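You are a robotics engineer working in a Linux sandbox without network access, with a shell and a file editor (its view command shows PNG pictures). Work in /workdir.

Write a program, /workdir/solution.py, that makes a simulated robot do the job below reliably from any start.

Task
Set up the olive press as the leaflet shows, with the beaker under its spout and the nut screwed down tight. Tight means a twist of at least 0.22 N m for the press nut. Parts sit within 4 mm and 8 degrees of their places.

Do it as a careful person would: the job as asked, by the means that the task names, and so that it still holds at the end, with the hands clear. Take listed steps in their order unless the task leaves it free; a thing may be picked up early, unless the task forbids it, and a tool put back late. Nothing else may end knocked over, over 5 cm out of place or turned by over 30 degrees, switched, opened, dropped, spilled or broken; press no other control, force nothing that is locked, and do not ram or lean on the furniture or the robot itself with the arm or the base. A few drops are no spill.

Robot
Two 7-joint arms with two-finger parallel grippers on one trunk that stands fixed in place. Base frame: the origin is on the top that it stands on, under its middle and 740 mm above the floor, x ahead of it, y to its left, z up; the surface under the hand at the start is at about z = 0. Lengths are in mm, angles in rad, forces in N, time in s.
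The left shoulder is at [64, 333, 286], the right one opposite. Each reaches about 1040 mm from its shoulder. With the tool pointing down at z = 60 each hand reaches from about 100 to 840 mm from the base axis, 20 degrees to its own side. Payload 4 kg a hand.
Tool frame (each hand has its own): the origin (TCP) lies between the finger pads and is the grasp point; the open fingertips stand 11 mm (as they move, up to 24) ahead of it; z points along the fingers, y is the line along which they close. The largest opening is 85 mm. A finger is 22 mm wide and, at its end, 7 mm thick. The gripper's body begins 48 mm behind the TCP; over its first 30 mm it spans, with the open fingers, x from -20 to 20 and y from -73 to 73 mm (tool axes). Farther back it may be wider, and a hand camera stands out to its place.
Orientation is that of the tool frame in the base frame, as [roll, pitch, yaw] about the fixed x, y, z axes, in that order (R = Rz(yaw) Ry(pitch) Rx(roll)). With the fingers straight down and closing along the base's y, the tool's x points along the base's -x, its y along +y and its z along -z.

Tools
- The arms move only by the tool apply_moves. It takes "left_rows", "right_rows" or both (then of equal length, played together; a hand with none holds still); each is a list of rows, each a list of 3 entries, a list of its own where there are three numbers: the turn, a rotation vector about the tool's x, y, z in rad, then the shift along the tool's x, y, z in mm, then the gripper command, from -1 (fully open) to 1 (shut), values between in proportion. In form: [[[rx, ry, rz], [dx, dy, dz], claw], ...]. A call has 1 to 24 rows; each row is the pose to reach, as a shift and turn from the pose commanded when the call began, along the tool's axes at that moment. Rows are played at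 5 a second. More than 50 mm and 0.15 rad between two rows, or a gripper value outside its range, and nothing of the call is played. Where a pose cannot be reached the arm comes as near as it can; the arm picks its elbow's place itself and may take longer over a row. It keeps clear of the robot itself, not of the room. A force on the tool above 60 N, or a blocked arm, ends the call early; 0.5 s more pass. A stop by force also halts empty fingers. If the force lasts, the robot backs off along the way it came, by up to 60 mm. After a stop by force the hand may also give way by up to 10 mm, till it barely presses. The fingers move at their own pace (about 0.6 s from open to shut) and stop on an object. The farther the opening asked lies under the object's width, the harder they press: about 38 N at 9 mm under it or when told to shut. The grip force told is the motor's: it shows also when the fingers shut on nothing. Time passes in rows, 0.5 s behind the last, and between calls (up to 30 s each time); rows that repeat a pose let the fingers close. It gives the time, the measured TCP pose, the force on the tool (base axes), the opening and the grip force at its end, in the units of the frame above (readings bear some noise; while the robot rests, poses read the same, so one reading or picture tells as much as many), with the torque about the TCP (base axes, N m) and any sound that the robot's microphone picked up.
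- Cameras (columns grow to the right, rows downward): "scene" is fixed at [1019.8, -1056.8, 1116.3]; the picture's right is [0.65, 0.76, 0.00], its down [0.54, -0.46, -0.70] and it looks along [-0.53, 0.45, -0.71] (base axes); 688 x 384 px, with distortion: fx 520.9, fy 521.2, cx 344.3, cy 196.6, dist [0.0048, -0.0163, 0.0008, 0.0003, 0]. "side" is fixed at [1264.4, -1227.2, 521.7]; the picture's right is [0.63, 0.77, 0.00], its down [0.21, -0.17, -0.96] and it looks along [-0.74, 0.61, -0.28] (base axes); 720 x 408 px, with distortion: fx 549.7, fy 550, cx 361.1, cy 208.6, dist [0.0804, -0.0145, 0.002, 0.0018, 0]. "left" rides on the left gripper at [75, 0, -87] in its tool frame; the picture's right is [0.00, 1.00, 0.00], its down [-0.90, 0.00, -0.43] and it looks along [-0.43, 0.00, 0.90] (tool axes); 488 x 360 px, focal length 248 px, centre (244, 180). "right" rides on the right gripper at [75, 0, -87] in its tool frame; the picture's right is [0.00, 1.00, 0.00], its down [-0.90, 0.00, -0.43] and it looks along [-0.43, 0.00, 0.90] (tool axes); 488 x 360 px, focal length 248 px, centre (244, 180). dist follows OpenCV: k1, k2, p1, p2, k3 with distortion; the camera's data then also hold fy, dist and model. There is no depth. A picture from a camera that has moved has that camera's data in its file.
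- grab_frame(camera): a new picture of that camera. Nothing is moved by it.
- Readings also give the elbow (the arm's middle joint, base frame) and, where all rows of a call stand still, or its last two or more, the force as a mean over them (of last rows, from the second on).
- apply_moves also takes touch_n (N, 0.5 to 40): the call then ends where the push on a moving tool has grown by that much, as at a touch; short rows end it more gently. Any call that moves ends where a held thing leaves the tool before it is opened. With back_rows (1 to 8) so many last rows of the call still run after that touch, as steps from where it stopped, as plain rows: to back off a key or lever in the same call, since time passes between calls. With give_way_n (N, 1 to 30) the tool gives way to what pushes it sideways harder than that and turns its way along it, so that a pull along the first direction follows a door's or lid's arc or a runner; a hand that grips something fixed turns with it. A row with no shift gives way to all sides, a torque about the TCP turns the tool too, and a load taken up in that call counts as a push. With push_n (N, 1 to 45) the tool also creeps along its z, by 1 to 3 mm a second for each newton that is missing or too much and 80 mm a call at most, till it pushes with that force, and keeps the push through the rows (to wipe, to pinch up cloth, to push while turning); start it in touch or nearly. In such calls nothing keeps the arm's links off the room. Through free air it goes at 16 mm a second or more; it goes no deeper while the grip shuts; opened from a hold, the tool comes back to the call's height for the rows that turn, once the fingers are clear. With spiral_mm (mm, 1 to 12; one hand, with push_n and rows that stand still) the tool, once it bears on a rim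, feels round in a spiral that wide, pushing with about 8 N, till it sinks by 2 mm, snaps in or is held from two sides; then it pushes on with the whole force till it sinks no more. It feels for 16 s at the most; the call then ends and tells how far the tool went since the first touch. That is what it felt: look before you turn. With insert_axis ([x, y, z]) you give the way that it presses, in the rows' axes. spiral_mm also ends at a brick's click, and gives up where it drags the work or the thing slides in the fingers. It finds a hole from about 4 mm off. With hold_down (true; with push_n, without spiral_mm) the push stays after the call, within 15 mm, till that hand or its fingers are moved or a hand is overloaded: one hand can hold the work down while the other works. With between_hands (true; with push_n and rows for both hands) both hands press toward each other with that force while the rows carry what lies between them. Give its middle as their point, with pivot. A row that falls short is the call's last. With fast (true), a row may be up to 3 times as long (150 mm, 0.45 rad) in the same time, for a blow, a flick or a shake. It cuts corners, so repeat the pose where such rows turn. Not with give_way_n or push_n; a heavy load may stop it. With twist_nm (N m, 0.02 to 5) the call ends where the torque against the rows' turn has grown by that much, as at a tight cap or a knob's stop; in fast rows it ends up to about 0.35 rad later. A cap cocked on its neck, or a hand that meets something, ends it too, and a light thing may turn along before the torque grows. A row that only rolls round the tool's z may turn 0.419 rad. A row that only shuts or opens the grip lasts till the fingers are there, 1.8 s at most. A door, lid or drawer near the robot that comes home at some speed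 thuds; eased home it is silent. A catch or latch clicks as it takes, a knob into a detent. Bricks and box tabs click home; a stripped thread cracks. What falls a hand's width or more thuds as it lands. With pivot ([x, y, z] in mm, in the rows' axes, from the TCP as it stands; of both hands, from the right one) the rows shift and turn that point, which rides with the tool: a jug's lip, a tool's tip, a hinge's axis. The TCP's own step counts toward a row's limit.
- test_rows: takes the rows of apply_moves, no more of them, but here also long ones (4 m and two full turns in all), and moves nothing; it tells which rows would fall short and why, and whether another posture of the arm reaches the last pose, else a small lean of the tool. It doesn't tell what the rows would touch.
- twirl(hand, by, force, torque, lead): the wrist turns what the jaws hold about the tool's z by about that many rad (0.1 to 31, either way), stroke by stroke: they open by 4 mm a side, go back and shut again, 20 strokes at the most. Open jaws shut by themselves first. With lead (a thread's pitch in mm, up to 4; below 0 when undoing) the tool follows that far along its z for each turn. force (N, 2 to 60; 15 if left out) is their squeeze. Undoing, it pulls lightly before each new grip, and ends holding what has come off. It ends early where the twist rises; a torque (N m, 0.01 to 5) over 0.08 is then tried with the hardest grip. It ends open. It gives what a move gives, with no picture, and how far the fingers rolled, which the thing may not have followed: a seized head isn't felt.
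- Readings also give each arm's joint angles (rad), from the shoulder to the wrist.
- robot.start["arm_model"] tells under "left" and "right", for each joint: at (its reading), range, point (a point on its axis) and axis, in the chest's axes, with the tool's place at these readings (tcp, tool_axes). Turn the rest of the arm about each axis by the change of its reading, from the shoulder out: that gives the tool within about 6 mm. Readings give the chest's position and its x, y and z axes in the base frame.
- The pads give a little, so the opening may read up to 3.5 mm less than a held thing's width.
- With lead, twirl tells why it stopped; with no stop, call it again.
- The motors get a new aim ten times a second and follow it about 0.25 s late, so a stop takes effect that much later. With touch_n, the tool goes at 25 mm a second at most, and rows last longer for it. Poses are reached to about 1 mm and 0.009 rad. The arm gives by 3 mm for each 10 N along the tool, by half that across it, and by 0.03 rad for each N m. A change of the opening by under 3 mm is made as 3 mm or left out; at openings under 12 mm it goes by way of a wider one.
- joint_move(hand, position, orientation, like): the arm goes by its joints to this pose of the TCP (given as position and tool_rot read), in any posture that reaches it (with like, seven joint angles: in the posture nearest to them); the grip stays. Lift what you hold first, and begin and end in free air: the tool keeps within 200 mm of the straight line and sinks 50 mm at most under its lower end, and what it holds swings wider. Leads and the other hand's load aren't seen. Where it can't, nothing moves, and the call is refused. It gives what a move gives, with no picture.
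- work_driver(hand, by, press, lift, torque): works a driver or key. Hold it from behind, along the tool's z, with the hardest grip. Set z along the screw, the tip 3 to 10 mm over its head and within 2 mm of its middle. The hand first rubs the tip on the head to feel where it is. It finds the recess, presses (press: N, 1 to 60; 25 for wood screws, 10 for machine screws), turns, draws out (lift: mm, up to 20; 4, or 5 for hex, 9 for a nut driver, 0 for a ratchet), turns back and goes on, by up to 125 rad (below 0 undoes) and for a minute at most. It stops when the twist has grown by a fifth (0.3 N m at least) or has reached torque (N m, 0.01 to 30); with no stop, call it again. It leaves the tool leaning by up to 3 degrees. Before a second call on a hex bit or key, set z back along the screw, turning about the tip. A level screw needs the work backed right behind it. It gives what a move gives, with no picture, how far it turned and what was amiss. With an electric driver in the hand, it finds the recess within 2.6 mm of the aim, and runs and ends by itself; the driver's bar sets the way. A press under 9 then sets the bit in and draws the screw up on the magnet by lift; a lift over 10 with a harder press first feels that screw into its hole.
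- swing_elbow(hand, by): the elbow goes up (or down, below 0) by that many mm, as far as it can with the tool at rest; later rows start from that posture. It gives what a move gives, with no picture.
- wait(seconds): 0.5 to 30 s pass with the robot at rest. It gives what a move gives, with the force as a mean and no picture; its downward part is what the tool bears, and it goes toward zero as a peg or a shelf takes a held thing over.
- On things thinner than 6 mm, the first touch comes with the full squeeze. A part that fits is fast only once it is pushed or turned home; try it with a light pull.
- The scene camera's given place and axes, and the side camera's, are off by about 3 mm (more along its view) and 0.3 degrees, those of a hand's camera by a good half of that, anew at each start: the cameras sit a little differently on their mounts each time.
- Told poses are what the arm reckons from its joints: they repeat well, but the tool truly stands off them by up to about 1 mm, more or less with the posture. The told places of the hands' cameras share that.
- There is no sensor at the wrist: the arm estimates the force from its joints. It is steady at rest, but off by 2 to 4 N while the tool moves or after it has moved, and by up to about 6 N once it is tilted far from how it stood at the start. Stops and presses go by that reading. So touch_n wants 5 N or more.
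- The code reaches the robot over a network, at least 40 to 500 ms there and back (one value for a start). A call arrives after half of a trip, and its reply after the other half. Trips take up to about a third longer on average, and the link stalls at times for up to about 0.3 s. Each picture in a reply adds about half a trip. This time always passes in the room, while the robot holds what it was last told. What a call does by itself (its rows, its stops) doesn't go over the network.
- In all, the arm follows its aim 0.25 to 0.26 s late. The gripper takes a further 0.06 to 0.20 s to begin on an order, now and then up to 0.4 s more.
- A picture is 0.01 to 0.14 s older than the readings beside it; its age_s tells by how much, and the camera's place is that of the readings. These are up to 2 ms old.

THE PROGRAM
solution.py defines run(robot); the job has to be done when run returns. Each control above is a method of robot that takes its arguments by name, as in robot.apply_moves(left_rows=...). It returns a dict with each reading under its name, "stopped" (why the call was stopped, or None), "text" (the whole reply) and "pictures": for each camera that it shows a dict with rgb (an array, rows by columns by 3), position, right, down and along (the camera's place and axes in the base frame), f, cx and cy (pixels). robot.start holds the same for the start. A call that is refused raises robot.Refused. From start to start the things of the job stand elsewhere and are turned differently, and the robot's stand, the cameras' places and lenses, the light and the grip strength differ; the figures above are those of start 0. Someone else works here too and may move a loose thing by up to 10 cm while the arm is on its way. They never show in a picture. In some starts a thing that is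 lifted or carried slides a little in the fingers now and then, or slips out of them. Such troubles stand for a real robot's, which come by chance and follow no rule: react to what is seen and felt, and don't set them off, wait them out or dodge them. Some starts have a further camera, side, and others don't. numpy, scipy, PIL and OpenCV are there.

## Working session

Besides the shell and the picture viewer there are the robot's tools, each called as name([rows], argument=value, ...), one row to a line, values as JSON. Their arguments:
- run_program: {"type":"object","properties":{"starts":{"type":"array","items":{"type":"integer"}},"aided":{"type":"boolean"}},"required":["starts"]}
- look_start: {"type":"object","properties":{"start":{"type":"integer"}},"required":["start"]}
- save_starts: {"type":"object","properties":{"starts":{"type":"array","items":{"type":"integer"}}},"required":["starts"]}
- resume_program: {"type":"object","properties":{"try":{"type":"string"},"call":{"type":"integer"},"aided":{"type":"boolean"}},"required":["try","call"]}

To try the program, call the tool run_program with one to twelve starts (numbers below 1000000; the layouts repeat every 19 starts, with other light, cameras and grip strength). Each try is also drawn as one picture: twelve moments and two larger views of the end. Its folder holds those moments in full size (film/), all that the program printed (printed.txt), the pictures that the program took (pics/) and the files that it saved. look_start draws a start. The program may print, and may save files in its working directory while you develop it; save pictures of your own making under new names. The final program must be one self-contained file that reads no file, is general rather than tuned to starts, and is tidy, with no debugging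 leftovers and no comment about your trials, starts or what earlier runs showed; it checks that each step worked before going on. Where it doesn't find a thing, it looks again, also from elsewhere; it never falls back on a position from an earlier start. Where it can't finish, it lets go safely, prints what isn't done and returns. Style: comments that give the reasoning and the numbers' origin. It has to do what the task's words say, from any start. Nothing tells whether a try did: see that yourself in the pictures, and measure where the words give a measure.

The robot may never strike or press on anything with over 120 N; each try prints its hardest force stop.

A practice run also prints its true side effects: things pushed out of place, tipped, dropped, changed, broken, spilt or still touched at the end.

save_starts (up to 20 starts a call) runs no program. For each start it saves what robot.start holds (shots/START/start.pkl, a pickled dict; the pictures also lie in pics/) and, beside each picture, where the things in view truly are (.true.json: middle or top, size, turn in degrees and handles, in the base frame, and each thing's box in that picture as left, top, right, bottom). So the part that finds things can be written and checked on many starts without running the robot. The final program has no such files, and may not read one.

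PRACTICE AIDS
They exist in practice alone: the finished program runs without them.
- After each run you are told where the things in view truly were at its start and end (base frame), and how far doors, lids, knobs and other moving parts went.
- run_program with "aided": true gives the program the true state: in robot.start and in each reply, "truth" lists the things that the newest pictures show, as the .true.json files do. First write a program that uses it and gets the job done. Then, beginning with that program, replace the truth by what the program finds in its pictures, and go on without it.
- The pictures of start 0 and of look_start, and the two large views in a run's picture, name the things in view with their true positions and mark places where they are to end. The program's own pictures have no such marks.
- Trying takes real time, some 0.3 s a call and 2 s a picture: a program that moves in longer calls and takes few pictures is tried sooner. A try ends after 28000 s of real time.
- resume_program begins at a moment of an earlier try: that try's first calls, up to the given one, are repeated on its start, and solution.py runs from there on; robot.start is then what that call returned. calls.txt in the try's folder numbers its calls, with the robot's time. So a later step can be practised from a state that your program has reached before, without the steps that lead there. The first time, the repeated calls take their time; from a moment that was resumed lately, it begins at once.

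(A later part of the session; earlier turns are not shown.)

```bash
cd /workdir; cat src/e_grasp.py
```

```text
# ----------------------------------------------------------------------------------------- grasps

@dataclass(eq=False)
class Grasp:
    tool: np.ndarray    # in the part's frame
    width: float
    slack: float        # how far each finger stands off the part on the way in
    cost: float

    @property
    def opening(self):
        return self.width + 2 * self.slack

    @property
    def release(self):
        return max(self.width + 4, 14)      # the gripper does not go straight to less than 12 mm


def pinch(place, heading, lean, width, slack=7.0, cost=0.0):
    """A grasp with the ends of the pads over place, and their lowest corner at its height."""
    rise = 11 * (np.cos(np.radians(lean)) + abs(np.sin(np.radians(lean))))
    tool = place @ shift(z=rise) @ pointing_down(heading, lean) @ shift(z=11 - tip_ahead(width))
    return Grasp(tool, width, slack, cost + abs(lean) / 60)


# A hand that stands upright beside the spindle meets it with its links, so most grasps lean.
GRASPS = {
    BEAKER: [pinch(shift(z=24), 0, lean, 56) for lean in (0, 20)],
    # The inner pad bears on its edges in the mat's hole, 15 mm from the middle, and any more lean would
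    # wedge the mat out. The hand clears the spindle best if that stands 33 degrees off the pads' line.
    MAT: [pinch(turn('z', 33 * side) @ shift(36.2, 0, 4.5), 90 * side * camera, 30 * camera, 41.6, slack=6)
          for side in (-1, 1) for camera in (-1, 1)],
    # The inner finger has to stay above the mats, which end 34 mm under the rim.
    BASKET: [pinch(turn('z', STAVE * stave) @ shift(67.7, 0, 55), heading, lean, 7.5, cost=0.6 * abs(stave))
             for stave in range(-2, 3) for heading in (-90, 90) for lean in (20, 32, 45)],
    # The higher the camera, the less it sees of the staple's legs.
    STAPLE: [pinch(shift(0, y, 32), 90, lean, 34, slack=6, cost=lean / 20)
             for y in (-3, 0, 3) for lean in (-15, 0, 15, 30)],
    PLATE: [pinch(shift(x, 0, 15), heading, lean, 7.2)
            for x in (37, 41) for heading in (0, 180) for lean in (-11, 0, 11)],
    # Off the block's middle, the inner finger finds room between the spindle and a plate's fin.
    # Where the block has come to lie too close to these, it is taken by the 4 mm that stand above the fin.
    BLOCK: [pinch(shift(x, 0, 12), 0, lean, 24, slack=6) for x in (-15.5, 15.5) for lean in (-25, 25, 38)]
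           + [pinch(shift(x, 0, 20.6), 0, lean, 24, cost=3) for x in (-32, 32) for lean in (-6, 6)],
    DISC: [pinch(shift(z=8), 0, 0, 32)],
    NUT: [pinch(shift(z=4), 0, 0, 34)],
}


# Where a part that has fallen over can be held: a frame with its y across the pads, and the width.
ACROSS, UPWARD = turn('z', 90), turn('x', 90)
BACK = 45.0     # from so far back along its fingers, a pad's length, the hand comes to such a part
PINCHES = {
    BEAKER: [(shift(z=24), 55)],
    MAT: [(shift(39, 0, 11.5) @ ACROSS, 36), (shift(44, 0, 11.5) @ UPWARD, 23)],
    # An end stave with its lug, the stave next to that by the rim, or from rim to foot.
    BASKET: [(turn('z', side * STAVE * stave + 90) @ shift(3 * side, -radius, z), width) for side in (-1, 1)
             for stave, radius, z, width in ((4, 77.2, 56, 26.4), (3, 67.7, 68, 7.5))]
            + [(shift(62, 0, 40) @ UPWARD, 80)],
    # Lying, its head is only 8 mm high, so just the corners of the pads get at it.
    STAPLE: [(shift(0, y, z) @ ACROSS, 34) for y, z in ((12.5, 38), (6, 38), (0, 33))] + [(shift(8, 0, 38), 8)],
    PLATE: [(shift(31.4, 0, 6) @ ACROSS, 59)] + [(shift(20, y, 6) @ UPWARD, 12) for y in (-42, 42)],
    BLOCK: [(shift(x, 0, 12) @ frame, 24) for x in (0, 25) for frame in (shift(), UPWARD)],
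    DISC: [(shift(z=2), 76), (shift(28, 0, 3) @ UPWARD, 6)],
    NUT: [(shift(z=6), 34), (shift(z=16), 34), (shift(z=11) @ UPWARD, 22)]}
# Inside the basket there is mostly room for no more than a pinch at one leg of a lying staple.
BY_A_LEG = [pinch(shift(x, -2.3, z) @ inv(UPWARD), heading, lean, 4, slack=5, cost=5)
            for x in (-12, 12) for z in (8, 15) for heading in (-90, 90) for lean in range(-36, 37, 12)]


@cache
def rescues(kind):
    """Each pinch from all sides that the part itself leaves open to the hand."""
    found, aloft = BY_A_LEG.copy() if kind is STAPLE else [], shift(z=500)
    for (frame, width), heading, lean in itertools.product(PINCHES[kind], (0, 180), range(0, 360, 15)):
        tool = frame @ pointing_down(heading, lean) @ shift(z=11 - tip_ahead(width))
        found.append(Grasp(tool, width, min(5, (WIDEST - width) / 2), 2))
    return [grasp for grasp in found if room(aloft @ grasp.tool, grasp.opening, moved(aloft, kind.mesh.skin)) > 1]


def alike(pose, period):
    """The poses in which a part with that period looks just as it does at pose."""
    return [pose @ turn('z', angle) for angle in np.arange(0, 360, period or 15)]


def room(tool, opening, cloud):
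    """The least distance from the hand to the points or the table, below 0 where they enter it."""
    boxes = hand_boxes(opening)
    points = moved(inv(tool), cloud)
    points[:, 1] = abs(points[:, 1])
    points = points[(abs(points[:, 0]) < 115) & (points[:, 1] < 90) & (points[:, 2] < 40)]
    beyond = np.maximum(boxes[:, None, ::2] - points, points - boxes[:, None, 1::2])
    distances = norm(np.maximum(beyond, 0), axis=2) + np.minimum(beyond.max(2), 0)
    # The table's height is known far better than the place of anything on it.
    return min(distances.min(initial=20), 3 * moved(tool, merged(hand_solids(boxes))[0])[:, 2].min())


@dataclass(eq=False)
class Plan:
    arm: Arm
    thing: Thing
    grasp: Grasp
    opening: float
    spin: np.ndarray            # which of the thing's like poses the grasp counts from
    goal: np.ndarray
    merit: float
    origin: np.ndarray = None   # where the thing was taken from
    held: np.ndarray = None     # its pose in the tool frame while it is in the fingers

    @property
    def pick(self):
        return self.thing.pose @ self.spin @ self.grasp.tool

    @property
    def place(self):
        return self.goal @ self.grasp.tool

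    def clear(self, tool):
        """From where the hand comes to tool: from above the part, or along its fingers if that has fallen over."""
        usual = self.grasp in GRASPS[self.thing.kind]
        return shift(*32 * self.thing.pose[:3, 2]) @ tool if usual else tool @ shift(z=-BACK)


def plans(scene, arms, things, goals):
    """The ways to bring one of the things to one of the goals."""
    kind = things[0].kind
    level = kind.mesh.foot(goals[0])
    clearing = SPINDLE_TOP + 25 - level if level > 50 else LOWEST

    def near(thing, pose):
        cloud = scene.cloud(thing)
        return cloud[norm(cloud[:, :2] - pose[:2, 3], axis=1) < 380]

    def best(arm, grasp, poses, rise, merit, least=-3):
        poses = [pose for pose in poses if pose[2] @ grasp.tool[:, 2] < -0.3]      # the hand comes from above
        eases = [min(arm.ease(shift(z=z) @ pose @ grasp.tool) for z in (0, rise)) for pose in poses]
        rated = [(merit(pose @ grasp.tool), np.interp(ease, [2, 12, 25], [0, 2.5, 3]), pose)
                 for pose, ease in zip(poses, eases) if ease > 2]
        # The hand's boxes are a little larger than the hand, and a loose neighbour gives way.
        return sorted([(a + b, pose) for a, b, pose in rated if a > least], key=lambda entry: -entry[0])[:2]

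    for thing in things:
        here, there, starts = near(thing, thing.pose), near(thing, goals[0]), alike(thing.pose, kind.period)
        # A makeshift grasp only serves to stand a part up. A staple cannot stand, so it goes straight in.
        makeshifts = rescues(kind) if tilt(thing.pose) > 10 and (level < 5 or kind is STAPLE) else []
        makeshifts = [grasp for grasp in makeshifts if level < 5 or grasp not in BY_A_LEG]
        cramped = kind.mesh.foot(thing.pose) > 50       # in the press, where nothing should give way
        for arm, grasp in itertools.product(arms, GRASPS[kind] + makeshifts):
            opening = grasp.release if cramped else grasp.opening
            backs = [shift(z=z) for z in ((0,) if grasp in GRASPS[kind] else (0, -BACK))]
            picks = best(arm, grasp, starts, LOWEST, least=-1 if cramped else -3, merit=lambda tool: np.interp(
                min(room(tool @ back, opening, here) for back in backs), [-30, 3, 12], [-30, 3, 6]))
            places = picks and best(arm, grasp, goals, clearing, lambda tool: min(room(tool, grasp.release, there), 5))
            for (a, start), (b, goal) in itertools.product(picks, places):
                yield Plan(arm, thing, grasp, opening, inv(thing.pose) @ start, goal, a + b - grasp.cost)
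```

```bash
cd /workdir; sed -n 1,300p src/f_job.py
```

```text
# -------------------------------------------------------------------------------------------- job

# Seen from 400 mm, these points cover the table: each with the arm that looks at it.
SURVEY = [('left', 280, 120), ('left', 380, -80), ('left', 180, -80),
          ('right', 350, -420), ('right', 380, -680), ('right', 180, -680)]
PARKED = {'left': shift(350, 330, 400) @ pointing_down(0), 'right': shift(350, -740, 400) @ pointing_down(-55)}
HAND_POINTS = Mesh(hand_solids(hand_boxes(WIDEST)[[0, 2, 4, 6, 8, 9, 10]])).skin[::25]
MAT_ASIDE = 11.0    # so far off the middle a mat leaves room for a finger beside the spindle
NUT_SEAT = TRAY_FLOOR + 124     # the top of the thrust disc
CRANK = 36.0        # at this radius the shut fingers fit between the nut's hub and the balls of its bar
TIGHT = 0.55        # N m: still over 0.22 if the force reads 4 N high and bears on the fingers' inner edge

# The leaflet's steps in their order: the parts, and their places over the middle of the tray's floor.
# The heights add up from the parts: mats 23, plates 12, blocks 24.
STEPS = [
    ('beaker', BEAKER, [shift(BEAKER_RING, 0, BOARD_TOP - TRAY_FLOOR)]),
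    ('lower mat', MAT, [shift()]),
    ('upper mat', MAT, [shift(z=23)]),
    ('basket', BASKET, [turn('z', 180), shift()]),
    ('staples', STAPLE, [shift(0, y, LUG[2] - STAPLE_DEPTH) for y in (LUG[1], -LUG[1])]),
    ('half plates', PLATE, [shift(z=46) @ turn('z', angle) for angle in (180, 0)]),
    ('lower blocks', BLOCK, [shift(0, y, 58) for y in (31, -31)]),
    ('upper blocks', BLOCK, [turn('z', 90) @ shift(0, y, 82) for y in (31, -31)]),
    ('thrust disc', DISC, [shift(z=106)]),
    ('nut', NUT, [shift(z=SPINDLE_TOP - 6.5 - TRAY_FLOOR)])]     # the spindle's tip has no thread


@dataclass(eq=False)
class Place:
    step: int
    kind: Kind
    pose: np.ndarray
    thing: Thing = None     # what has been put there
    tries: int = 0

    @property
    def period(self):
        return 0 if self.kind is NUT else self.kind.period

    @property
    def misfit(self):
        """By how much the worst point of the thing lies off."""
        relative = inv(self.pose) @ self.thing.pose
        yaw = bearing(relative[:, 0])
        spin = round(yaw / self.period) * self.period if self.period else yaw
        points = self.kind.mesh.points
        # Heights are measured less well, and what a part lies on sees to them. With a staple it is the
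        # other way round: the lugs see to its place, and its head may lean as far as they let it.
        weights = {STAPLE: (0.6, 0.6, 0.9), BEAKER: (1, 1, 0.4)}.get(self.kind, (1, 1, 0.8))
        return norm((moved(relative @ turn('z', -spin), points) - points) * weights, axis=1).max()

    @property
    def filled(self):
        """4 mm are allowed, and a measurement from three sides errs by well under 1 mm."""
        return self.thing is not None and self.misfit < (3.5 if self.tries > 2 else 3)

    def receive(self, thing):
        self.thing, thing.loose = thing, False


class Job:
    def __init__(self, robot):
        self.robot, self.scene = robot, Scene()
        self.arms = {name: Arm(robot, name) for name in ('right', 'left')}
        self.arm = self.arms['right']   # the one at work
        self.plan = None                # the carry under way
        self.misses = Counter()         # how often an arm has failed with a grasp
        self.fumbles = 0                # failed grasps in a row at a part that has fallen
        self.places = []
        self.headings = itertools.cycle((0, 35, -35))   # each new look gets past the fingers another way

    @property
    def press(self):
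        return self.scene.all(PRESS)[0].pose

    # ---------------------------------------------------------------------------- getting about

    def route(self, arm, start, end, thing=None, held=None):
        """A part is carried low, so that it has not far to fall if it slips."""
        if thing is None:
            return arm.route(start, end, HAND_POINTS, self.scene.cloud()[::6], LOWEST)
        body = np.vstack([HAND_POINTS, moved(held, thing.kind.mesh.skin[::12])])
        return arm.route(start, end, body, self.scene.cloud(thing)[::6], 25)

    def park(self, arm):
        if apart(arm.pose, PARKED[arm.name])[0] > 20:
            arm.travel(self.route(arm, arm.pose, PARKED[arm.name]))

    def use(self, arm):
        """Only one arm at a time is over the parts."""
        for other in self.arms.values():
            if other is not arm:
                self.park(other)
        self.arm = arm

    def reaches(self, arm, end, *onward):
        """Sets that arm to work, and tells whether it can get to end and along the legs after that."""
        self.use(arm)
        return arm.can_follow(self.route(arm, arm.pose, end), *onward)

    def withdraw(self):
        arm = self.arm
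        above = self.route(arm, arm.pose, arm.pose)[0]
        if not arm.move([above], pace=15):      # close to the robot, the arm may not be let straight up
            arm.go([shift(15) @ above], pace=5, touch_n=2 * TOUCH)
        arm.grip(WIDEST)

    def view(self, name, point, distance, heading=0, lean=0):
        """A list with a picture of point, empty if that arm cannot get there. heading counts from its reach."""
        arm, point = self.arms[name], np.array(point, float)
        reach, cloud = turn('z', bearing(point - arm.shoulder)), self.scene.cloud()
        for outward in 0, 12, 24:   # close to its own base an arm has to look in from the side
            attitude = reach @ turn('y', outward) @ pointing_down(heading, lean)
            poses = (viewing(point, distance + back, attitude) for back in itertools.count(0, 20))
            pose = next(pose for pose in poses if room(pose, WIDEST, cloud) > 15)
            if self.reaches(arm, pose):
                arm.travel(self.route(arm, arm.pose, pose))
                return [arm.picture()]
        return []

    # ---------------------------------------------------------------------------------- looking

    def prepare(self):
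        """Finds the press, and learns from it and from the fingers how each camera sits."""
        for arm in self.arms.values():
            arm.grip(WIDEST)
            arm.mount = calibrate([arm.picture()])[0]
        for name, x, y in SURVEY[3:] + SURVEY[:3]:
            self.scene.discover(PRESS, self.view(name, (x, y, 0), 400))
            if not self.scene.lacks(PRESS):
                break
        else:
            raise Setback('the press was not found')
        press, = self.scene.all(PRESS)
        # Errors of the mount turn with the hand, so views from all round tell them from the press's.
        views = {'right': [(-120, 0), (0, 0), (120, 0)], 'left': [(130, -15), (0, 25), (-130, -15)]}
        for name, arm in self.arms.items():
            tray = moved(press.pose, np.array([20, 0, TRAY_FLOOR]))
            pictures = sum((self.view(name, tray, 330, *view) for view in views[name]), [])
            mount, seen, share = calibrate(pictures, press.pose)
            if share < SURE:
                raise Setback(f'the {name} camera did not make out the press')
            if name == 'right':
                press.pose = shift(*seen[:2, 3]) @ turn('z', bearing(seen[:, 0]))
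            arm.mount, arm.offset = mount, shift(*(press.pose - seen)[:3, 3])
            arm.pose = arm.offset @ arm.pose
        self.places = [Place(step, kind, press.pose @ shift(z=TRAY_FLOOR) @ pose)
                       for step, (_, kind, poses) in enumerate(STEPS) for pose in poses]
        pictures = []
        for _ in range(3):
            self.scene.things = [press]     # until the leaflet is known, its drawings may pass for parts
            pictures += self.survey()
            self.scene.review(pictures)
            if not any(map(self.scene.lacks, STOCK)):
                break

    def survey(self):
        """Pictures of the table, and one toward the back for the leaflet and what stands close before it."""
        heading = next(self.headings)
        pictures = sum((self.view(name, (x, y, 0), 400, heading) for name, x, y in SURVEY), [])
        return pictures + self.view('right', (100, -640, 80), 340, 75 + heading / 2, -15)

    def lacking(self):
        return [kind for kind in STOCK if kind is not LEAFLET and self.scene.lacks(kind)]

    def surround(self, point, distance):
        """Pictures of point from three sides, by the other arm too if the one at work does not get there."""
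        pictures, headings = [], next(self.headings) + np.array([-100, 0, 100])
        for name in sorted(self.arms, key=lambda name: name != self.arm.name):
            if len(pictures) < 2:
                pictures += sum((self.view(name, point, distance, heading) for heading in headings), [])
        return pictures

    def hunt(self, pictures):
        """Seeks the lacking parts: upright ones in these pictures, others with a close look at what may be one."""
        self.scene.review(pictures)
        for kind in self.lacking():
            for spot in self.scene.suspects(kind, pictures)[:3] if pictures and kind is not REST else []:
                closer = self.surround(spot, 150 + 1.3 * kind.mesh.radius)
                if closer and self.scene.identify(kind, spot, closer):
                    break

    def search(self):
        """Looks round where a lacking part was last, or else under the hand, and then all over the table."""
        spot = next((self.scene.last[kind] for kind in self.lacking() if kind in self.scene.last), self.arm.pose[:3, 3])
        self.hunt(self.surround((*spot[:2], 30), 330))
        if self.lacking():
            self.hunt(self.survey())

    def inspect(self, place, pictures, fresh):
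        """Measures the part at place, from two more sides if it seems amiss. Tells whether it is there."""
        thing, expected, spread = place.thing, place.thing.pose, [(1, 1, 0.4, 0.4, 0.4, 1), (5, 5, 2.5, 2.5, 2.5, 5)]
        thing.pose, share = self.scene.sight(thing, pictures, spread, 0.2 if fresh else 0.5, track)
        least = SURE if thing.kind is BASKET else PROVEN    # the basket's hoops hide some of its edges
        if share is None and not fresh or share and share > least and place.misfit < 2.2:
            return True
        thing.pose = expected
        pictures = sum((self.view('right', thing.middle, 300, heading) for heading in (-60, 60)), pictures)
        thing.pose, share = self.scene.sight(thing, pictures, spread, 0.2, track)
        if not share or share < least:
            print(f'Setback: the {thing.kind.name} is not where it was put.')
            self.scene.lose(thing)
            place.thing = None
        return place.thing is not None

    # ------------------------------------------------------------------------ picking and placing

    def choose(self, things, goals):
        """The best plan that an arm can follow, if there is one."""
        if not goals or self.fumbles > 1 and things[0].astray:
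            return None
        options = plans(self.scene, self.arms.values(), things, goals)
        for plan in sorted(options, key=lambda plan: 1.5 * self.misses[plan.arm, plan.grasp] - plan.merit)[:30]:
            carry = self.route(plan.arm, plan.pick, plan.place, plan.thing, inv(plan.pick) @ plan.thing.pose)
            if self.reaches(plan.arm, plan.pick, [shift(-4) @ pose for pose in carry]):     # 4 mm to spare
                return plan
        return None

    def sidestep(self, thing, pose):
        """The shift that takes a thing at pose out from under the spout, which overhangs the beaker by 13 mm."""
        under = thing.kind is BEAKER and apart(pose, self.press @ shift(BEAKER_RING, 0, BOARD_TOP))[0] < 30
        return shift(*22 * under * self.press[:3, 0])

    def take(self, plan):
        arm, thing = plan.arm, plan.thing
        arm.travel(self.route(arm, arm.pose, plan.clear(plan.pick))[:-1])
        planned, space = thing.pose, room(plan.pick, plan.opening, self.scene.cloud(thing))
        self.scene.review([arm.picture()])
        if (thing not in self.scene.things or apart(thing.pose, planned)[0] > 6
                or room(plan.pick, plan.opening, self.scene.cloud(thing)) < min(space - 3, 1)):
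            raise Setback(f'the {thing.kind.name} or something near it has been moved')
        self.plan, pick = plan, plan.pick
        arm.grip(plan.opening)
        ready = plan.clear(pick)
        arm.go([shift(z=arm.pose[2, 3] - ready[2, 3]) @ ready, ready, pick], pace=5, touch_n=TOUCH)
        arm.grip(0)
        if arm.opening < EMPTY or abs(arm.opening - plan.grasp.width) > 6:
            self.scene.lose(thing)
            raise Setback(f'the fingers did not close on the {thing.kind.name}')
        plan.origin, plan.held, self.fumbles = thing.pose @ plan.spin, inv(plan.grasp.tool), 0
        outside = self.sidestep(thing, plan.origin) @ pick
        arm.go([shift(z=3) @ pick, shift(z=3) @ outside, shift(z=30) @ outside], pace=6, touch_n=2 * TOUCH)

    def holding(self):
        return self.plan is not None and self.plan.held is not None and self.arm.opening > EMPTY

    def check_load(self):
        """Measures how the part sits in the fingers. Returns the tool pose that puts it at its goal."""
        arm, plan, thing = self.arm, self.plan, self.plan.thing
        picture = arm.picture()
        if not self.holding():
            raise Setback(f'the {thing.kind.name} is not in the fingers')
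        # One picture tells distance poorly, so the fit is left only the ways in which a part can move in
        # the fingers: it may sink, and it may swing between the pads by as much as it hangs beside them.
        pads = shift(*(arm.pose @ shift(z=tip_ahead(arm.opening) - 8))[:3, 3]) @ turn('z', bearing(arm.pose[:, 1]))
        thing.pose = arm.pose @ plan.held
        swing = 1 + norm(thing.middle[:2] - pads[:2, 3]) / 6
        thing.pose, share = track(thing.kind.mesh, thing.pose, [picture],
                                  [(0.4, 0.4, 0.5, 0.7, 0.7, 0.7), (0.6, 0.4, 4, swing, 0.8 * swing, 3)],
                                  self.scene.others(thing), pads)
        if share < SURE:
            raise Setback(f'the {thing.kind.name} does not sit in the fingers as it should')
        plan.held = inv(arm.pose) @ thing.pose
        tool, cloud = plan.goal @ inv(plan.held), self.scene.cloud(thing)
        if room(tool, plan.grasp.release, cloud) < min(0, room(plan.place, plan.grasp.release, cloud) - 2):
            raise Setback(f'the {thing.kind.name} has slid too far for the hand to get in with it')
        return tool

    def set_down(self):
        """Brings the part to its goal, with a look at it first, one high above that and one just before it lands."""
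        arm, plan, thing = self.arm, self.plan, self.plan.thing
        self.check_load()
        outside = self.sidestep(thing, plan.goal)
        arm.travel(self.route(arm, arm.pose, outside @ plan.goal @ inv(plan.held), thing, plan.held)[:-1], pace=30)
        # If it catches, it is tried to either side along the pads, where its place is the least sure.
        for aside in 0, 2.5, -2.5:
            aside = shift(*aside * np.cross(arm.pose[:3, 1], [0, 0, 1]))
            tool = aside @ self.check_load()
            descent = [shift(z=z) @ outside @ tool for z in (arm.pose[2, 3] - tool[2, 3], 4)]
            if arm.move(descent + [shift(z=4) @ tool], pace=4, touch_n=TOUCH):
                tool = aside @ self.check_load()
                arm.move([shift(z=0.5) @ tool], pace=1, touch_n=TOUCH)      # no push: under it the mats may skid
            if arm.pose[2, 3] < tool[2, 3] + 3.5 or not self.holding():
                return
            arm.go([shift(z=8) @ arm.pose], pace=4)
        raise Setback(f'the {thing.kind.name} catches on something')

    def let_go(self, pose):
        """Leaves the part, which is taken to lie at pose."""
        arm, plan = self.arm, self.plan
        arm.grip(max(plan.grasp.release, arm.opening + 4))
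        plan.thing.pose, self.plan = pose, None
        arm.move([plan.clear(arm.pose)], pace=5)
        self.withdraw()

    def put_aside(self, pose):
        """Lowers the part till it touches down at about pose, and leaves it there."""
        arm, plan, thing = self.arm, self.plan, self.plan.thing
        tool = pose @ inv(plan.held)
```

```bash
cd /workdir; sed -n 300,580p src/f_job.py
```

```text
        tool = pose @ inv(plan.held)
        if min(room(tool, plan.grasp.release, self.scene.cloud(thing)), arm.ease(tool)) < 0:
            tool = pose @ plan.grasp.tool   # it has slid too far in the fingers to make up for that
        outside = self.sidestep(thing, arm.pose @ plan.held)
        arm.move([outside @ arm.pose], pace=4, touch_n=TOUCH)
        arm.travel(self.route(arm, arm.pose, tool, thing, plan.held)[:-1], pace=30)
        arm.move([shift(z=-3) @ tool], pace=3, touch_n=TOUCH)
        self.let_go(pose)

    def push(self, thing, gap, strokes):
        """Makes the best of the strokes (start, end, bonus) against thing. Tells whether an arm could."""
        cloud = self.scene.cloud(thing)
        cloud = cloud[norm(cloud[:, :2] - thing.middle[:2], axis=1) < 380]
        options = []
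        for start, end, bonus in strokes:
            space = min(room(start, gap, cloud), room(end, gap, cloud), 4)
            for arm in self.arms.values() if space > -1 else []:
                ease = min(arm.ease(start), arm.ease(end), 15)
                options.append((space + ease / 3 + bonus + (arm is self.arm), arm, start, end))
        for _, arm, start, end in sorted(options, key=lambda option: -option[0])[:20]:
            if self.reaches(arm, start, [end]):
                break
        else:
            return False
        arm.travel(self.route(arm, arm.pose, start)[:-1])
        arm.grip(gap)
        arm.go([start], pace=5, touch_n=TOUCH)
        arm.move([end], pace=1.5, touch_n=12)
        arm.go([start, shift(z=30) @ start], pace=6)
        self.withdraw()
        return True

    def centre_mat(self, place):
        """Pushes the mat home with the edges of both fingers, which leave it no way to roll off."""
        mat, gap = place.thing, 24
        way = (mat.pose - place.pose)[:3, 3]
        aside = shift(*place.pose[:3, 3]) @ turn('z', bearing(way))
        # The arm gives by 1 mm. At this height a leaning finger stays above the rim of the tray.
        rim = aside @ shift(np.sqrt(57 ** 2 - (gap / 2) ** 2) - 1, 0, 16)
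        back = shift(*aside[:3, 0] * (norm(way[:2]) + 5))
        ends = [rim @ pointing_down(heading, lean) @ shift(11 if heading == 0 else -11, 0, -tip_ahead(gap))
                for heading, lean in ((0, 0), (0, -15), (180, 15), (180, 30))]
        pushed = self.push(mat, gap, [(back @ end, end, 0) for end in ends])
        mat.pose = place.pose if pushed else mat.pose
        return pushed

    def nudge(self, thing, spot):
        """Pushes a part that no grasp gets at by some 45 mm with the shut fingers, if it may be toward spot."""
        points, strokes = moved(thing.pose, thing.kind.mesh.skin), []
        wanted = bearing(spot[:3, 3] - thing.middle)
        for way, heading, lean in itertools.product(range(-90, 91, 30), (-90, 0, 90, 180), (-30, 0, 30)):
            frame = shift(*thing.middle) @ turn('z', wanted + way)
            start = pinch(frame @ shift(moved(inv(frame), points)[:, 0].min() - 15, 0, -2), heading, lean, 0).tool
            if room(start, 0, points) > 1:
                strokes.append((start, shift(*50 * frame[:3, 0]) @ start, -abs(way) / 45))
        self.fumbles = 0
        if points[:, 2].min() < TRAY_FLOOR / 2:     # up in the press it would shove what has been built
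            self.push(thing, 0, strokes)

    # ------------------------------------------------------------------------------------ steps

    def goals(self, place):
        """The poses at which a part for that place may be let go."""
        pose = place.pose
        if place.kind is STAPLE:    # its legs have under 2 mm of play in the lugs, so it goes where they are
            mouths = np.array([LUG, LUG]) * [[1, 1, 1], [1, -1, 1]]
            lugs = np.vstack([moved(half.pose, mouths) for half in self.scene.all(BASKET)])
            one, other = lugs[np.argsort(norm(lugs - pose[:3, 3], axis=1))[:2]]
            pose = shift(*(one + other)[:2] / 2, pose[2, 3]) @ turn('z', bearing(one - other))
        goals = alike(pose, place.period)
        if place.kind is MAT:       # it must clear the tray's two ribs, and leave the hand room behind it for the push
            away = pose[:3, 3] - self.arms['right'].shoulder
            return [goal @ shift(MAT_ASIDE) for goal in goals
                    if abs(goal[:, 0] @ pose[:, 1]) < 0.3 and goal[:3, 0] @ away > 0]
        if place.kind is NUT:       # the wrist has to have the first turn of it in hand
            return [goal for goal in goals
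                    if all(arm.posture(goal @ GRASPS[NUT][0].tool)[2] > 0 for arm in self.arms.values())]
        return goals

    def free_spots(self, thing):
        """Three bare spots of the table: toward the press, where both arms reach, but rather not beyond it."""
        spots = np.mgrid[240:420:20, -720:240:20].reshape(2, -1).T
        space = cdist(spots, self.scene.cloud(thing if thing.astray else None)[::6, :2]).min(1)
        halfway = (thing.pose + self.press)[:2, 3] / 2
        beyond = (spots[:, 1] > self.press[1, 3]) != (thing.middle[1] > self.press[1, 3])
        merits = np.minimum(space, thing.kind.mesh.radius + 50) - norm(spots - halfway, axis=1) / 12 - 25 * beyond
        for _ in range(3):
            best = spots[np.argmax(merits)]
            merits[norm(spots - best, axis=1) < 90] = -np.inf
            yield shift(*best)

    def layings(self, thing, spots, goals):
        """Sets of poses at which a part may be let go on the table, the most useful ones first."""
        kind = thing.kind
        rest = UPWARD if kind is STAPLE else shift()    # a staple is laid flat

        def laid(spot, *attitudes):
            centred = [shift(*-moved(attitude, kind.mesh.middle)) @ attitude for attitude in attitudes]
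            return [goal @ shift(z=-kind.mesh.foot(pose)) @ pose for goal in alike(spot, 30) for pose in centred]

        for spot in spots:
            yield [pose for pose in laid(spot, rest)
                   if not goals or any(plans(self.scene, self.arms.values(), [Thing(kind, pose)], goals))]
        # The hand turns a part by some 120 degrees at most. Let go on its edge, a flat part topples the
        # rest of the way, while a tall one that stands on its head has to be laid on its side first.
        for angle in (15, 30, 90) if kind in (BEAKER, BASKET) else (15, 30, 45, 60, 75):
            yield laid(spots[0], *(turn('y', angle) @ turn('z', spin) @ rest for spin in (0, 90, 180, 270)))
        yield laid(spots[0], thing.pose)

    def relocate(self, thing, goals=None):
        """Stands a part up on a bare spot, turned so that it can go on to the goals, or else just moves it."""
        spots = list(self.free_spots(thing))
        plan = next(filter(None, (self.choose([thing], poses) for poses in self.layings(thing, spots, goals))), None)
        if plan:
            self.take(plan)
            self.put_aside(plan.goal)
        else:
            self.nudge(thing, spots[0])
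        self.scene.lose(thing)
        self.search()

    def fill(self, place):
        """Does the next thing that the place needs: clears it, centres its mat or brings a part to it."""
        kind, middle = place.kind, moved(place.pose, place.kind.mesh.middle)
        strays = sorted((thing for thing in self.scene.things if thing.astray), key=lambda thing: -thing.middle[2])
        fitting = [thing for thing in strays if thing.kind is kind and not place.thing]
        hindering = [thing for thing in strays if thing not in fitting
                     and norm(thing.middle - middle) < thing.kind.mesh.radius + kind.mesh.radius]
        if hindering:
            self.relocate(hindering[0])
        elif place.thing is None:   # one that has fallen goes first, as it may lie on the others
            self.bring(fitting[:1] or [thing for thing in self.scene.all(kind) if thing.loose], place)
        elif not (kind is MAT and self.centre_mat(place)):
            self.bring([place.thing], place)

    def bring(self, things, place):
        """Carries one of the things to the place, or if no grasp will do for that, to where one will."""
        if not things:
            raise Setback(f'no {place.kind.name} is in sight')
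        goals = self.goals(place)
        plan = self.choose(things, goals)
        if not plan:
            self.relocate(things[0], goals)
            return
        self.take(plan)
        self.set_down()
        place.receive(plan.thing)
        pose = plan.goal
        if place.kind is NUT and self.holding():    # a part of a turn under a light push starts it on the thread
            self.arm.move([self.arm.pose @ turn('z', angle) for angle in (75, 150)], push_n=6)
            pose = shift(*pose[:3, 3]) @ turn('z', bearing((self.arm.pose @ plan.held)[:, 0]))
        self.let_go(pose)

    def free_hand(self, place=None):
        """Leaves the hand open and above the parts, whatever it was at. Tells whether a part has fallen."""
        plan = self.plan
        fell = plan is not None and plan.held is not None and not self.holding()
        if self.holding():
            self.misses[plan.arm, plan.grasp] += 1
            self.put_aside(plan.origin)
        elif fell:
            self.misses[plan.arm, plan.grasp] += 0.3    # it may have been chance
            self.arm.grip(plan.grasp.release)           # in case it still hangs on a finger
            last = plan.thing.pose = self.arm.pose @ plan.held
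            if place and norm((last - place.pose)[:2, 3]) < 20:     # it may well have dropped into its place
                place.receive(plan.thing)
                plan.thing.pose = shift(*last[:2, 3], place.pose[2, 3]) @ turn('z', bearing(last[:, 0]))
            else:
                self.scene.lose(plan.thing)
        elif plan:
            self.misses[plan.arm, plan.grasp] += 2
            if plan.thing.astray:       # perhaps it does not lie as it seemed to
                self.scene.lose(plan.thing)
                self.fumbles += 1
            self.arm.grip(max(plan.opening, self.arm.opening + 4))
            self.arm.move([plan.clear(self.arm.pose)], pace=5)
        self.plan = None
        self.withdraw()
        return fell

    def take_stock(self, place, amiss):
        """Sees what has come of a try at the place, and looks for whatever has gone astray."""
        fell = amiss and self.free_hand(place)
        for other in self.places:
            if other.thing not in self.scene.things:
                other.thing = None
        pictures = [self.arm.picture()]
        top = max((other.step for other in self.places if other.thing), default=0)
        for other in self.places:
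            # A part that falls may knock the beaker or what lies uppermost in the press.
            if other.thing and (other.step == place.step or fell and other.step in (0, top)):
                amiss |= not self.inspect(other, pictures, other is place or fell)
        if amiss:
            self.search()

    def attempt(self, action, *arguments):
        """Tells whether the action went through."""
        try:
            action(*arguments)
        except (Setback, self.robot.Refused) as setback:
            print(f'Setback: {setback}.')
            return False
        return True

    def assemble(self):
        """Works at the first place that is not seen to be filled, until there is none."""
        while place := next((place for place in self.places if not place.filled), None):
            if place.tries == 12:
                raise Setback(f'the {place.kind.name} could not be brought to its place')
            place.tries += 1
            amiss = not self.attempt(self.fill, place)
            if not (self.attempt(self.take_stock, place, amiss) or self.attempt(self.take_stock, place, True)):
                raise Setback('the hand cannot get clear')

    def tighten(self, nut):
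        """Winds the nut down by its bar with the shut fingers, until it bears a twist of TIGHT."""
        arm, spindle = self.arms['right'], shift(*self.press[:2, 3], NUT_SEAT + 4 + tip_ahead(0))
        attitude = pointing_down(bearing(spindle[:3, 3] - arm.shoulder))

        def at(angle):
            return spindle @ turn('z', angle) @ shift(CRANK) @ turn('z', -angle) @ attitude

        angle = bearing(nut.pose[:, 0]) + 90
        if not self.reaches(arm, at(angle), [at(angle - step) for step in range(30, 720, 30)]):
            raise Setback('the arm cannot go round the spindle')
        arm.travel(self.route(arm, arm.pose, at(angle))[:-1])
        arm.grip(0)
        arm.go([at(angle)], pace=4, touch_n=TOUCH)
        unloaded, twist = arm.force, 0
        for _ in range(4):
            # The thread's lead is 2 mm, so the 11 mm down to the disc take under six turns.
            if arm.move([at(angle - step) for step in np.arange(7.5, 7 * 360, 7.5)], pace=10, touch_n=12):
                break
            # A stop may be a false alarm. The arm gives 1 mm to 2 N, so a firm nut answers this with 25 N.
            angle = bearing((arm.pose - spindle)[:, 3])
            arm.move([at(angle - 12), at(angle - 24)], pace=2)
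            arm.read(self.robot.wait(seconds=1))
            twist = np.cross((arm.pose - spindle)[:3, 3], arm.force - unloaded)[2] / 1000
            angle = bearing((arm.pose - spindle)[:, 3])
            if twist > TIGHT:
                break
        arm.move([at(angle + 20), at(angle + 40)], pace=6)
        self.withdraw()
        # The fingers' edge met the bar some 25 degrees ahead of their middle.
        nut.pose = shift(*spindle[:2, 3], NUT_SEAT) @ turn('z', angle - 25)
        pictures = self.surround(nut.middle, 200)
        spreads = [(0.5, 0.5, 0.5, 0.5, 0.5, 4), (0.5, 0.5, 5, 1, 1, 12)]
        nut.pose, share = self.scene.sight(nut, pictures, spreads, 0.2, track)
        if twist < TIGHT or not share or share < SURE or nut.pose[2, 3] > NUT_SEAT + 3:
            raise Setback('the nut did not come down tight on the disc')

    def finish(self):
        self.free_hand()
        for arm in self.arms.values():
            self.park(arm)


def run(robot):
    job = Job(robot)
    try:
        job.prepare()
        job.assemble()
        job.inspect(job.places[0], [], True)    # the beaker has stood beside all that work
        job.assemble()
        job.tighten(*job.scene.all(NUT))
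        print('The press is set up and its nut is tight.')
    except (Setback, robot.Refused) as setback:
        undone = [name for step, (name, _, poses) in enumerate(STEPS)
                  if sum(place.step == step and place.filled for place in job.places) < len(poses)]
        print(f'Stopped: {setback}. Not done: {", ".join(undone + ["tightening"])}.')
    try:
        job.finish()
    except (Setback, robot.Refused) as setback:
        print(f'The arms are not parked: {setback}.')
```

```bash
cd /workdir; cat src/a_geom.py
```

```text
"""Sets up the olive press as its leaflet shows.

The parts are found with the hand cameras: a plan view of each is matched against the picture, and
its edges are then fitted in 3D. Every part is looked at again before it is picked, measured in the
fingers before it is set down, and measured once more where it lies. Grasps, and the arm that makes
them, are chosen by the room that the hand has at both ends of the carry.

Lengths are in mm, forces in N, angles in degrees unless they come from or go to the robot.
A pose is a 4 x 4 matrix in the base frame.
"""
import itertools
from collections import Counter
from contextlib import suppress
from dataclasses import dataclass
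from functools import cache, cached_property

import cv2
import numpy as np
from numpy.linalg import inv, norm
from scipy.spatial import KDTree
from scipy.spatial.distance import cdist
from scipy.spatial.transform import Rotation


# ------------------------------------------------------------------------------------------ poses

def shift(x=0.0, y=0.0, z=0.0):
    pose = np.eye(4)
    pose[:3, 3] = x, y, z
    return pose


def screw(motion):
    """The pose for a shift (mm) and a rotation vector (rad), given as six numbers."""
    pose = shift(*motion[:3])
    pose[:3, :3] = Rotation.from_rotvec(motion[3:]).as_matrix()
    return pose


def unscrew(pose):
    return np.r_[pose[:3, 3], Rotation.from_matrix(pose[:3, :3]).as_rotvec()]


def spun(rotation_vector):
    return screw(np.r_[0, 0, 0, rotation_vector])


def turn(axis, degrees):
    return spun(np.eye(3)['xyz'.index(axis)] * np.radians(degrees))


def moved(pose, points):
    return points @ pose[:3, :3].T + pose[:3, 3]


def wrap(degrees):
    return (degrees + 180) % 360 - 180


def bearing(vector):
    return np.degrees(np.arctan2(vector[1], vector[0]))


def apart(a, b):
    """Distance and angle between two poses."""
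    motion = unscrew(inv(a) @ b)
    return norm(motion[:3]), np.degrees(norm(motion[3:]))


def tilt(pose):
    return np.degrees(np.arccos(np.clip(pose[2, 2], -1, 1)))


def pointing_down(heading, lean=0.0):
    """The tool with its camera side toward heading. A lean above 0 raises the camera side."""
    return turn('z', heading) @ turn('x', 180) @ turn('y', lean)


FROM_ABOVE = turn('x', 180) @ shift(z=-1e4)     # into the frame of an eye far above


# ----------------------------------------------------------------------------------------- shapes

def prism(corners, bottom, top, pose=np.eye(4), hub=None):
    """Corners run anticlockwise and are all in sight of hub. Returns points and triangles."""
    corners = np.array(corners, float)
    hub = corners.mean(0) if hub is None else hub
    n = len(corners)
    points = np.vstack([np.c_[corners, np.full(n, bottom)], np.c_[corners, np.full(n, top)],
                        [[*hub, bottom], [*hub, top]]])
    i = np.arange(n)
    j, low = (i + 1) % n, np.full(n, 2 * n)
    faces = [(i, j, j + n), (i, j + n, i + n), (j, i, low), (i + n, j + n, low + 1)]
    return moved(pose, points), np.vstack([np.column_stack(face) for face in faces])


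def box(x0, x1, y0, y1, z0, z1, pose=np.eye(4)):
    return prism([(x0, y0), (x1, y0), (x1, y1), (x0, y1)], z0, z1, pose)


def lathe(profile, sides=48, pose=np.eye(4)):
    """Turns an anticlockwise profile of (radius, z) about z. Returns points and triangles."""
    radius, z = np.array(profile, float).T
    radius = np.maximum(radius, 1e-3) * (1 + (np.pi / sides) ** 2 / 3)  # keeps the mean radius
    angle = np.arange(sides) * 2 * np.pi / sides
    points = np.stack([np.outer(radius, np.cos(angle)), np.outer(radius, np.sin(angle)),
                       np.outer(z, np.ones(sides))], -1).reshape(-1, 3)
    ring, i = np.mgrid[:len(z), :sides].reshape(2, -1)
    a, b, j = ring * sides, (ring + 1) % len(z) * sides, (i + 1) % sides
    return moved(pose, points), np.vstack([np.c_[a + i, a + j, b + j], np.c_[a + i, b + j, b + i]])


def tube(inner, outer, bottom, top, sides=32, pose=np.eye(4)):
    return lathe([(inner, bottom), (outer, bottom), (outer, top), (inner, top)], sides, pose)


def merged(solids):
    starts = np.cumsum([0] + [len(points) for points, _ in solids])
    return (np.vstack([points for points, _ in solids]),
            np.vstack([faces + start for (_, faces), start in zip(solids, starts)]))


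class Mesh:
    """Closed solids, with their edges for matching and points on their skin for keeping clear."""

    def __init__(self, solids):
        self.points, self.faces = merged(solids)
        self.middle = (self.points.min(0) + self.points.max(0)) / 2
        self.radius = norm(self.points - self.middle, axis=1).max()
        a, b, c = self.points[self.faces].transpose(1, 0, 2)
        cross = np.cross(b - a, c - a)
        self.areas = norm(cross, axis=1) / 2
        self.normals = cross / (2 * self.areas[:, None] + 1e-12)
        # Each edge of a closed solid belongs to two triangles, which sorting puts side by side.
        ends = np.sort(self.faces[:, [0, 1, 1, 2, 2, 0]].reshape(-1, 2), axis=1)
        order = np.lexsort(ends.T)
        self.edges, self.sides = ends[order[::2]], order.reshape(-1, 2) // 3
        self.sharp = np.einsum('ij,ij->i', *self.normals[self.sides.T]) < 0.75  # bends by over 40

    @cached_property
    def skin(self):
        """Things come closest at their edges, so those get a point every 1.5 mm, faces far fewer."""
        rim, _ = along(self.points[self.edges[self.sharp]], 1.5)
        random = np.random.default_rng(0)
        chosen = random.choice(len(self.faces), int(self.areas.sum() / 30), p=self.areas / self.areas.sum())
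        mix = random.dirichlet([1, 1, 1], len(chosen))
        return np.vstack([rim, np.einsum('ij,ijk->ik', mix, self.points[self.faces[chosen]])])

    @cached_property
    def plan(self):
        """Points on the edges that show from straight above, and their directions."""
        points, directions = along(self.contour(FROM_ABOVE), 2.0)
        shown = ~hidden(points, self.front(FROM_ABOVE)) & (abs(directions[:, 2]) < 0.9)
        return moved(inv(FROM_ABOVE), points[shown]), directions[shown] @ FROM_ABOVE[:3, :3]

    def foot(self, pose):
        """The height of its lowest point."""
        return moved(pose, self.points)[:, 2].min()

    def facing(self, pose):
        """Which triangles face an eye at the origin when the mesh stands at pose."""
        return np.einsum('ij,ij->i', self.normals, self.points[self.faces[:, 0]] - inv(pose)[:3, 3]) < 0

    def front(self, pose):
        return moved(pose, self.points)[self.faces[self.facing(pose)]]

    def contour(self, pose):
        """The lines of its silhouette and of the sharp edges that face that eye."""
        one, other = self.facing(pose)[self.sides.T]
        return moved(pose, self.points)[self.edges[(one != other) | one & self.sharp]]


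def hidden(points, triangles):
    """Which points lie behind any of the triangles, for an eye at the origin that these face."""
    a, b, c = triangles.transpose(1, 0, 2)
    normal = np.cross(b - a, c - a)
    behind = points @ normal.T < np.einsum('ij,ij->i', normal, a) - 0.15 * norm(normal, axis=1)
    for start, end in ((a, b), (b, c), (c, a)):
        behind &= points @ np.cross(start, end).T <= 0
    return behind.any(1)


def along(lines, spacing, lengths=None):
    """Evenly spaced points on lines (n x 2 x 3), and the direction of the line at each."""
    spans = lines[:, 1] - lines[:, 0]
    lengths = norm(spans, axis=1) if lengths is None else lengths
    ends = np.cumsum(lengths)
    marks = np.arange(spacing / 2, lengths.sum(), spacing)
    line = np.minimum(np.searchsorted(ends, marks), len(lines) - 1)
    points = lines[line, 1] - spans[line] * ((ends[line] - marks) / lengths[line])[:, None]
    return points, spans[line] / norm(spans[line], axis=1, keepdims=True)


# The sizes below were measured in close pictures of the parts. Each part has its origin on its
# underside: halves on the axis of the whole, with their body toward +x, others in their middle.

TABLE = (-40.0, 530.0, -1000.0, 350.0)    # x and y of the table's top, as far as parts are sought
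BOARD_TOP, TRAY_FLOOR, SPINDLE_TOP = 15.3, 75.4, 216.5
BEAKER_RING = 128.4         # from the spindle to the middle of the ring under the spout
STAVE = 19.4                # degrees from one stave of the basket to the next
LUG = (12.0, 82.5, 68.0)    # the mouth of a basket half's lug
STAPLE_DEPTH = 26.0         # how far a staple's legs go into the lugs, or into the sockets of its rest


def press_solids():
    """The origin is on the table under the spindle, with x toward the spout."""
    tray = [(0, 70), (92, 70), (92, 83), (89, 83), (89, TRAY_FLOOR), (0, TRAY_FLOOR)]
    spindle = [(0, TRAY_FLOOR), (6.8, TRAY_FLOOR), (6.8, 211), (5.1, SPINDLE_TOP), (0, SPINDLE_TOP)]
    return ([box(-100, 185, -105, 105, 0, BOARD_TOP), lathe(tray, 64), lathe(spindle, 16),
             tube(29, 33, BOARD_TOP, BOARD_TOP + 0.1, pose=shift(BEAKER_RING)),
             box(91, 113.5, -10.5, 10.5, 68, 77)]
            + [box(74.5, 80.5, -6, 6, TRAY_FLOOR, 82, turn('z', a)) for a in (0, 55, 125, 180, 235, 305)]
            + [box(-2, 2, y - 5, y + 5, TRAY_FLOOR, 82) for y in (-68, 68)])


def mat_solids():
    """A ring of 21 to 57 mm radius and 23 mm height, its edges rounded by 3 mm."""
    corners = [(54, 3, -90), (54, 20, 0), (24, 20, 90), (24, 3, 180)]
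    return [lathe([(r + 3 * np.cos(a), z + 3 * np.sin(a)) for r, z, start in corners
                   for a in np.radians(start + np.arange(0, 91, 30))], 36)]


def basket_solids():
    staves = [prism([(64, -9.7), (71.5, -11), (71.5, 11), (64, 9.7)], 0, 80, turn('z', STAVE * i))
              for i in range(-4, 5)]
    return staves + [tube(4.8, 7.2, 40, LUG[2], 16, shift(LUG[0], y)) for y in (-LUG[1], LUG[1])]


def staple_solids():
    """Its head measures 34 x 8 x 18, but the rounded edges show a little inside that."""
    leg = [(0, 0), (0.8, 0), (2, 2.5), (2, 28.3), (0, 28.3)]
    return [lathe(leg, 12, shift(x)) for x in (-LUG[0], LUG[0])] + [box(-16.7, 16.7, -3.7, 3.7, 28.3, 45.7)]


def rest_solids():
    return [box(-26, 26, -50, 50, 0, 11)] + [tube(4.5, 8.8, 11, 40, 16, shift(x, y))
                                             for x in (-12, 12) for y in (-28, 28)]


def plate_solids():
    rim = [(61 * np.cos(a), 61 * np.sin(a)) for a in np.radians(np.linspace(-88.4, 88.4, 25))]
    notch = [(1.7, 9.4), (7, 9.4), (10, 4), (10, -4), (7, -9.4), (1.7, -9.4)]
    return [prism(rim + notch, 0, 12, hub=(14, 0)), box(25, 49, -3.6, 3.6, 12, 32)]


def nut_solids():
    ball = [(8 * np.cos(a), 58.5 + 8 * np.sin(a)) for a in np.radians(np.linspace(-55, 90, 7))]
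    return [tube(7.4, 17, 0, 22)] + [lathe([(0, 16), (4.5, 16)] + ball, 12, shift(z=13) @ turn('y', a))
                                     for a in (-90, 90)]


SHEET = turn('z', 90) @ turn('x', 60)   # the leaflet leans back by 30 degrees; x is across, y up it


def leaflet_solids():
    """The origin is the middle of its foot. Its twelve frames and its plan count as edges too."""
    frames = [(103 * i, 103 * i + 103, 90 * j + 7, 90 * j + 97) for i in range(-2, 2) for j in range(3)]
    return ([box(-214, 214, 0, 312, -2, 0, SHEET), box(128, 179, 14, 83, 0.1, 0.2, SHEET)]
            + [box(*frame, 0, 0.1, SHEET) for frame in frames])


def hand_boxes(opening):
    """The hand as boxes (x0, x1, y0, y1, z0, z1) in the tool frame, for the side y > 0."""
    # The fingers swing on links of 57.5 mm, so their tips go from 11 to 24 mm ahead as they shut.
    tip = tip_ahead(opening)
    face = opening / 2
    return np.array([
        (-11, 11, face, face + 7.5, tip - 40, tip),                 # pad
        (-7.5, 7.5, face, face + 13, tip - 40, tip - 8),            # rib behind the pad
        (-19.5, 19.5, face, face + 15, -48, tip - 39),              # knuckle
        (-13.5, 13.5, face, face + 32, -48, tip - 40),              # outer link, in three steps
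        (-13.5, 13.5, 0, min(face + 48, 73), -64, -48),
        (-13.5, 13.5, 0, 64 + opening / 9, -100, -64),
        (-20, 20, 0, max(face + 15, 42), -78, -48),                 # palm
        (-32, 32, 0, 42, -105, -78),
        (-46, 46, 0, 46, -340, -105),                               # wrist
        (-56, -33, 0, 17, -122, -84),                               # plug
        (30, 98, 0, 16, -130, -84),                                 # camera on its bracket
        (35, 83, 0, 46, -170, -140)])                               # the wrist's own camera


def tip_ahead(opening):
    return np.sqrt(57.5 ** 2 - (opening / 2 - 5.65) ** 2) - 33


def hand_solids(boxes):
    return [box(x0, x1, *sorted((side * y0, side * y1)), z0, z1)
            for x0, x1, y0, y1, z0, z1 in boxes for side in (-1, 1)]


@dataclass(eq=False)
class Kind:
    name: str
    mesh: Mesh
    period: float   # it looks the same again after this turn; 0 if it is round
    colour: object  # a hue in degrees as Picture.likeness reckons it, 'dark' or 'grey'
    spots: list     # points on top of it that show this colour
    doubles: tuple = ()     # turns after which most of its edges match again
    rolls: tuple = (0,)     # turns about its x that leave it as it was


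def around(radius, z):
    return [(radius, 0, z), (0, radius, z), (-radius, 0, z), (0, -radius, z)]


PRESS = Kind('press', Mesh(press_solids()), 360, 8, around(45, TRAY_FLOOR))
LEAFLET = Kind('leaflet', Mesh(leaflet_solids()), 360, 42,
               moved(SHEET, np.array([(137, 26, 0), (170, 26, 0), (45, 26, 0), (84, 41, 0)])))
REST = Kind('staple rest', Mesh(rest_solids()), 180, 45, [(21, 0, 11), (-21, 0, 11), (0, 45, 11), (0, -45, 11)])
BEAKER = Kind('beaker', Mesh([lathe([(0, 0), (23, 0), (26, 3), (28, 46), (25, 46), (24, 4), (0, 4)])]),
              0, 'grey', around(26.5, 46))
MAT = Kind('mat', Mesh(mat_solids()), 0, 71, around(39, 23), rolls=(0, 180))
BASKET = Kind('basket half', Mesh(basket_solids()), 360, 52, [(68, 0, 80), (36, 57, 80), (36, -57, 80)],
              doubles=(-STAVE, STAVE))
STAPLE = Kind('staple', Mesh(staple_solids()), 180, 'grey', [(0, 0, 46), (10, 0, 46), (-10, 0, 46)])
PLATE = Kind('half plate', Mesh(plate_solids()), 360, 42, [(16, 0, 12), (15, 42, 12), (15, -42, 12)])
BLOCK = Kind('block', Mesh([box(-42, 42, -12, 12, 0, 24)]), 180, 60, [(0, 0, 24), (34, 0, 24), (-34, 0, 24)],
             rolls=(0, 90, 180, 270))
DISC = Kind('thrust disc', Mesh([lathe([(8, 0), (38, 0), (38, 6), (16, 6), (16, 18), (8, 18)])]),
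            0, 8, around(29, 6))
NUT = Kind('nut', Mesh(nut_solids()), 180, 'dark', [(0, 12, 22), (0, -12, 22), (58, 0, 19), (-58, 0, 19)])
```

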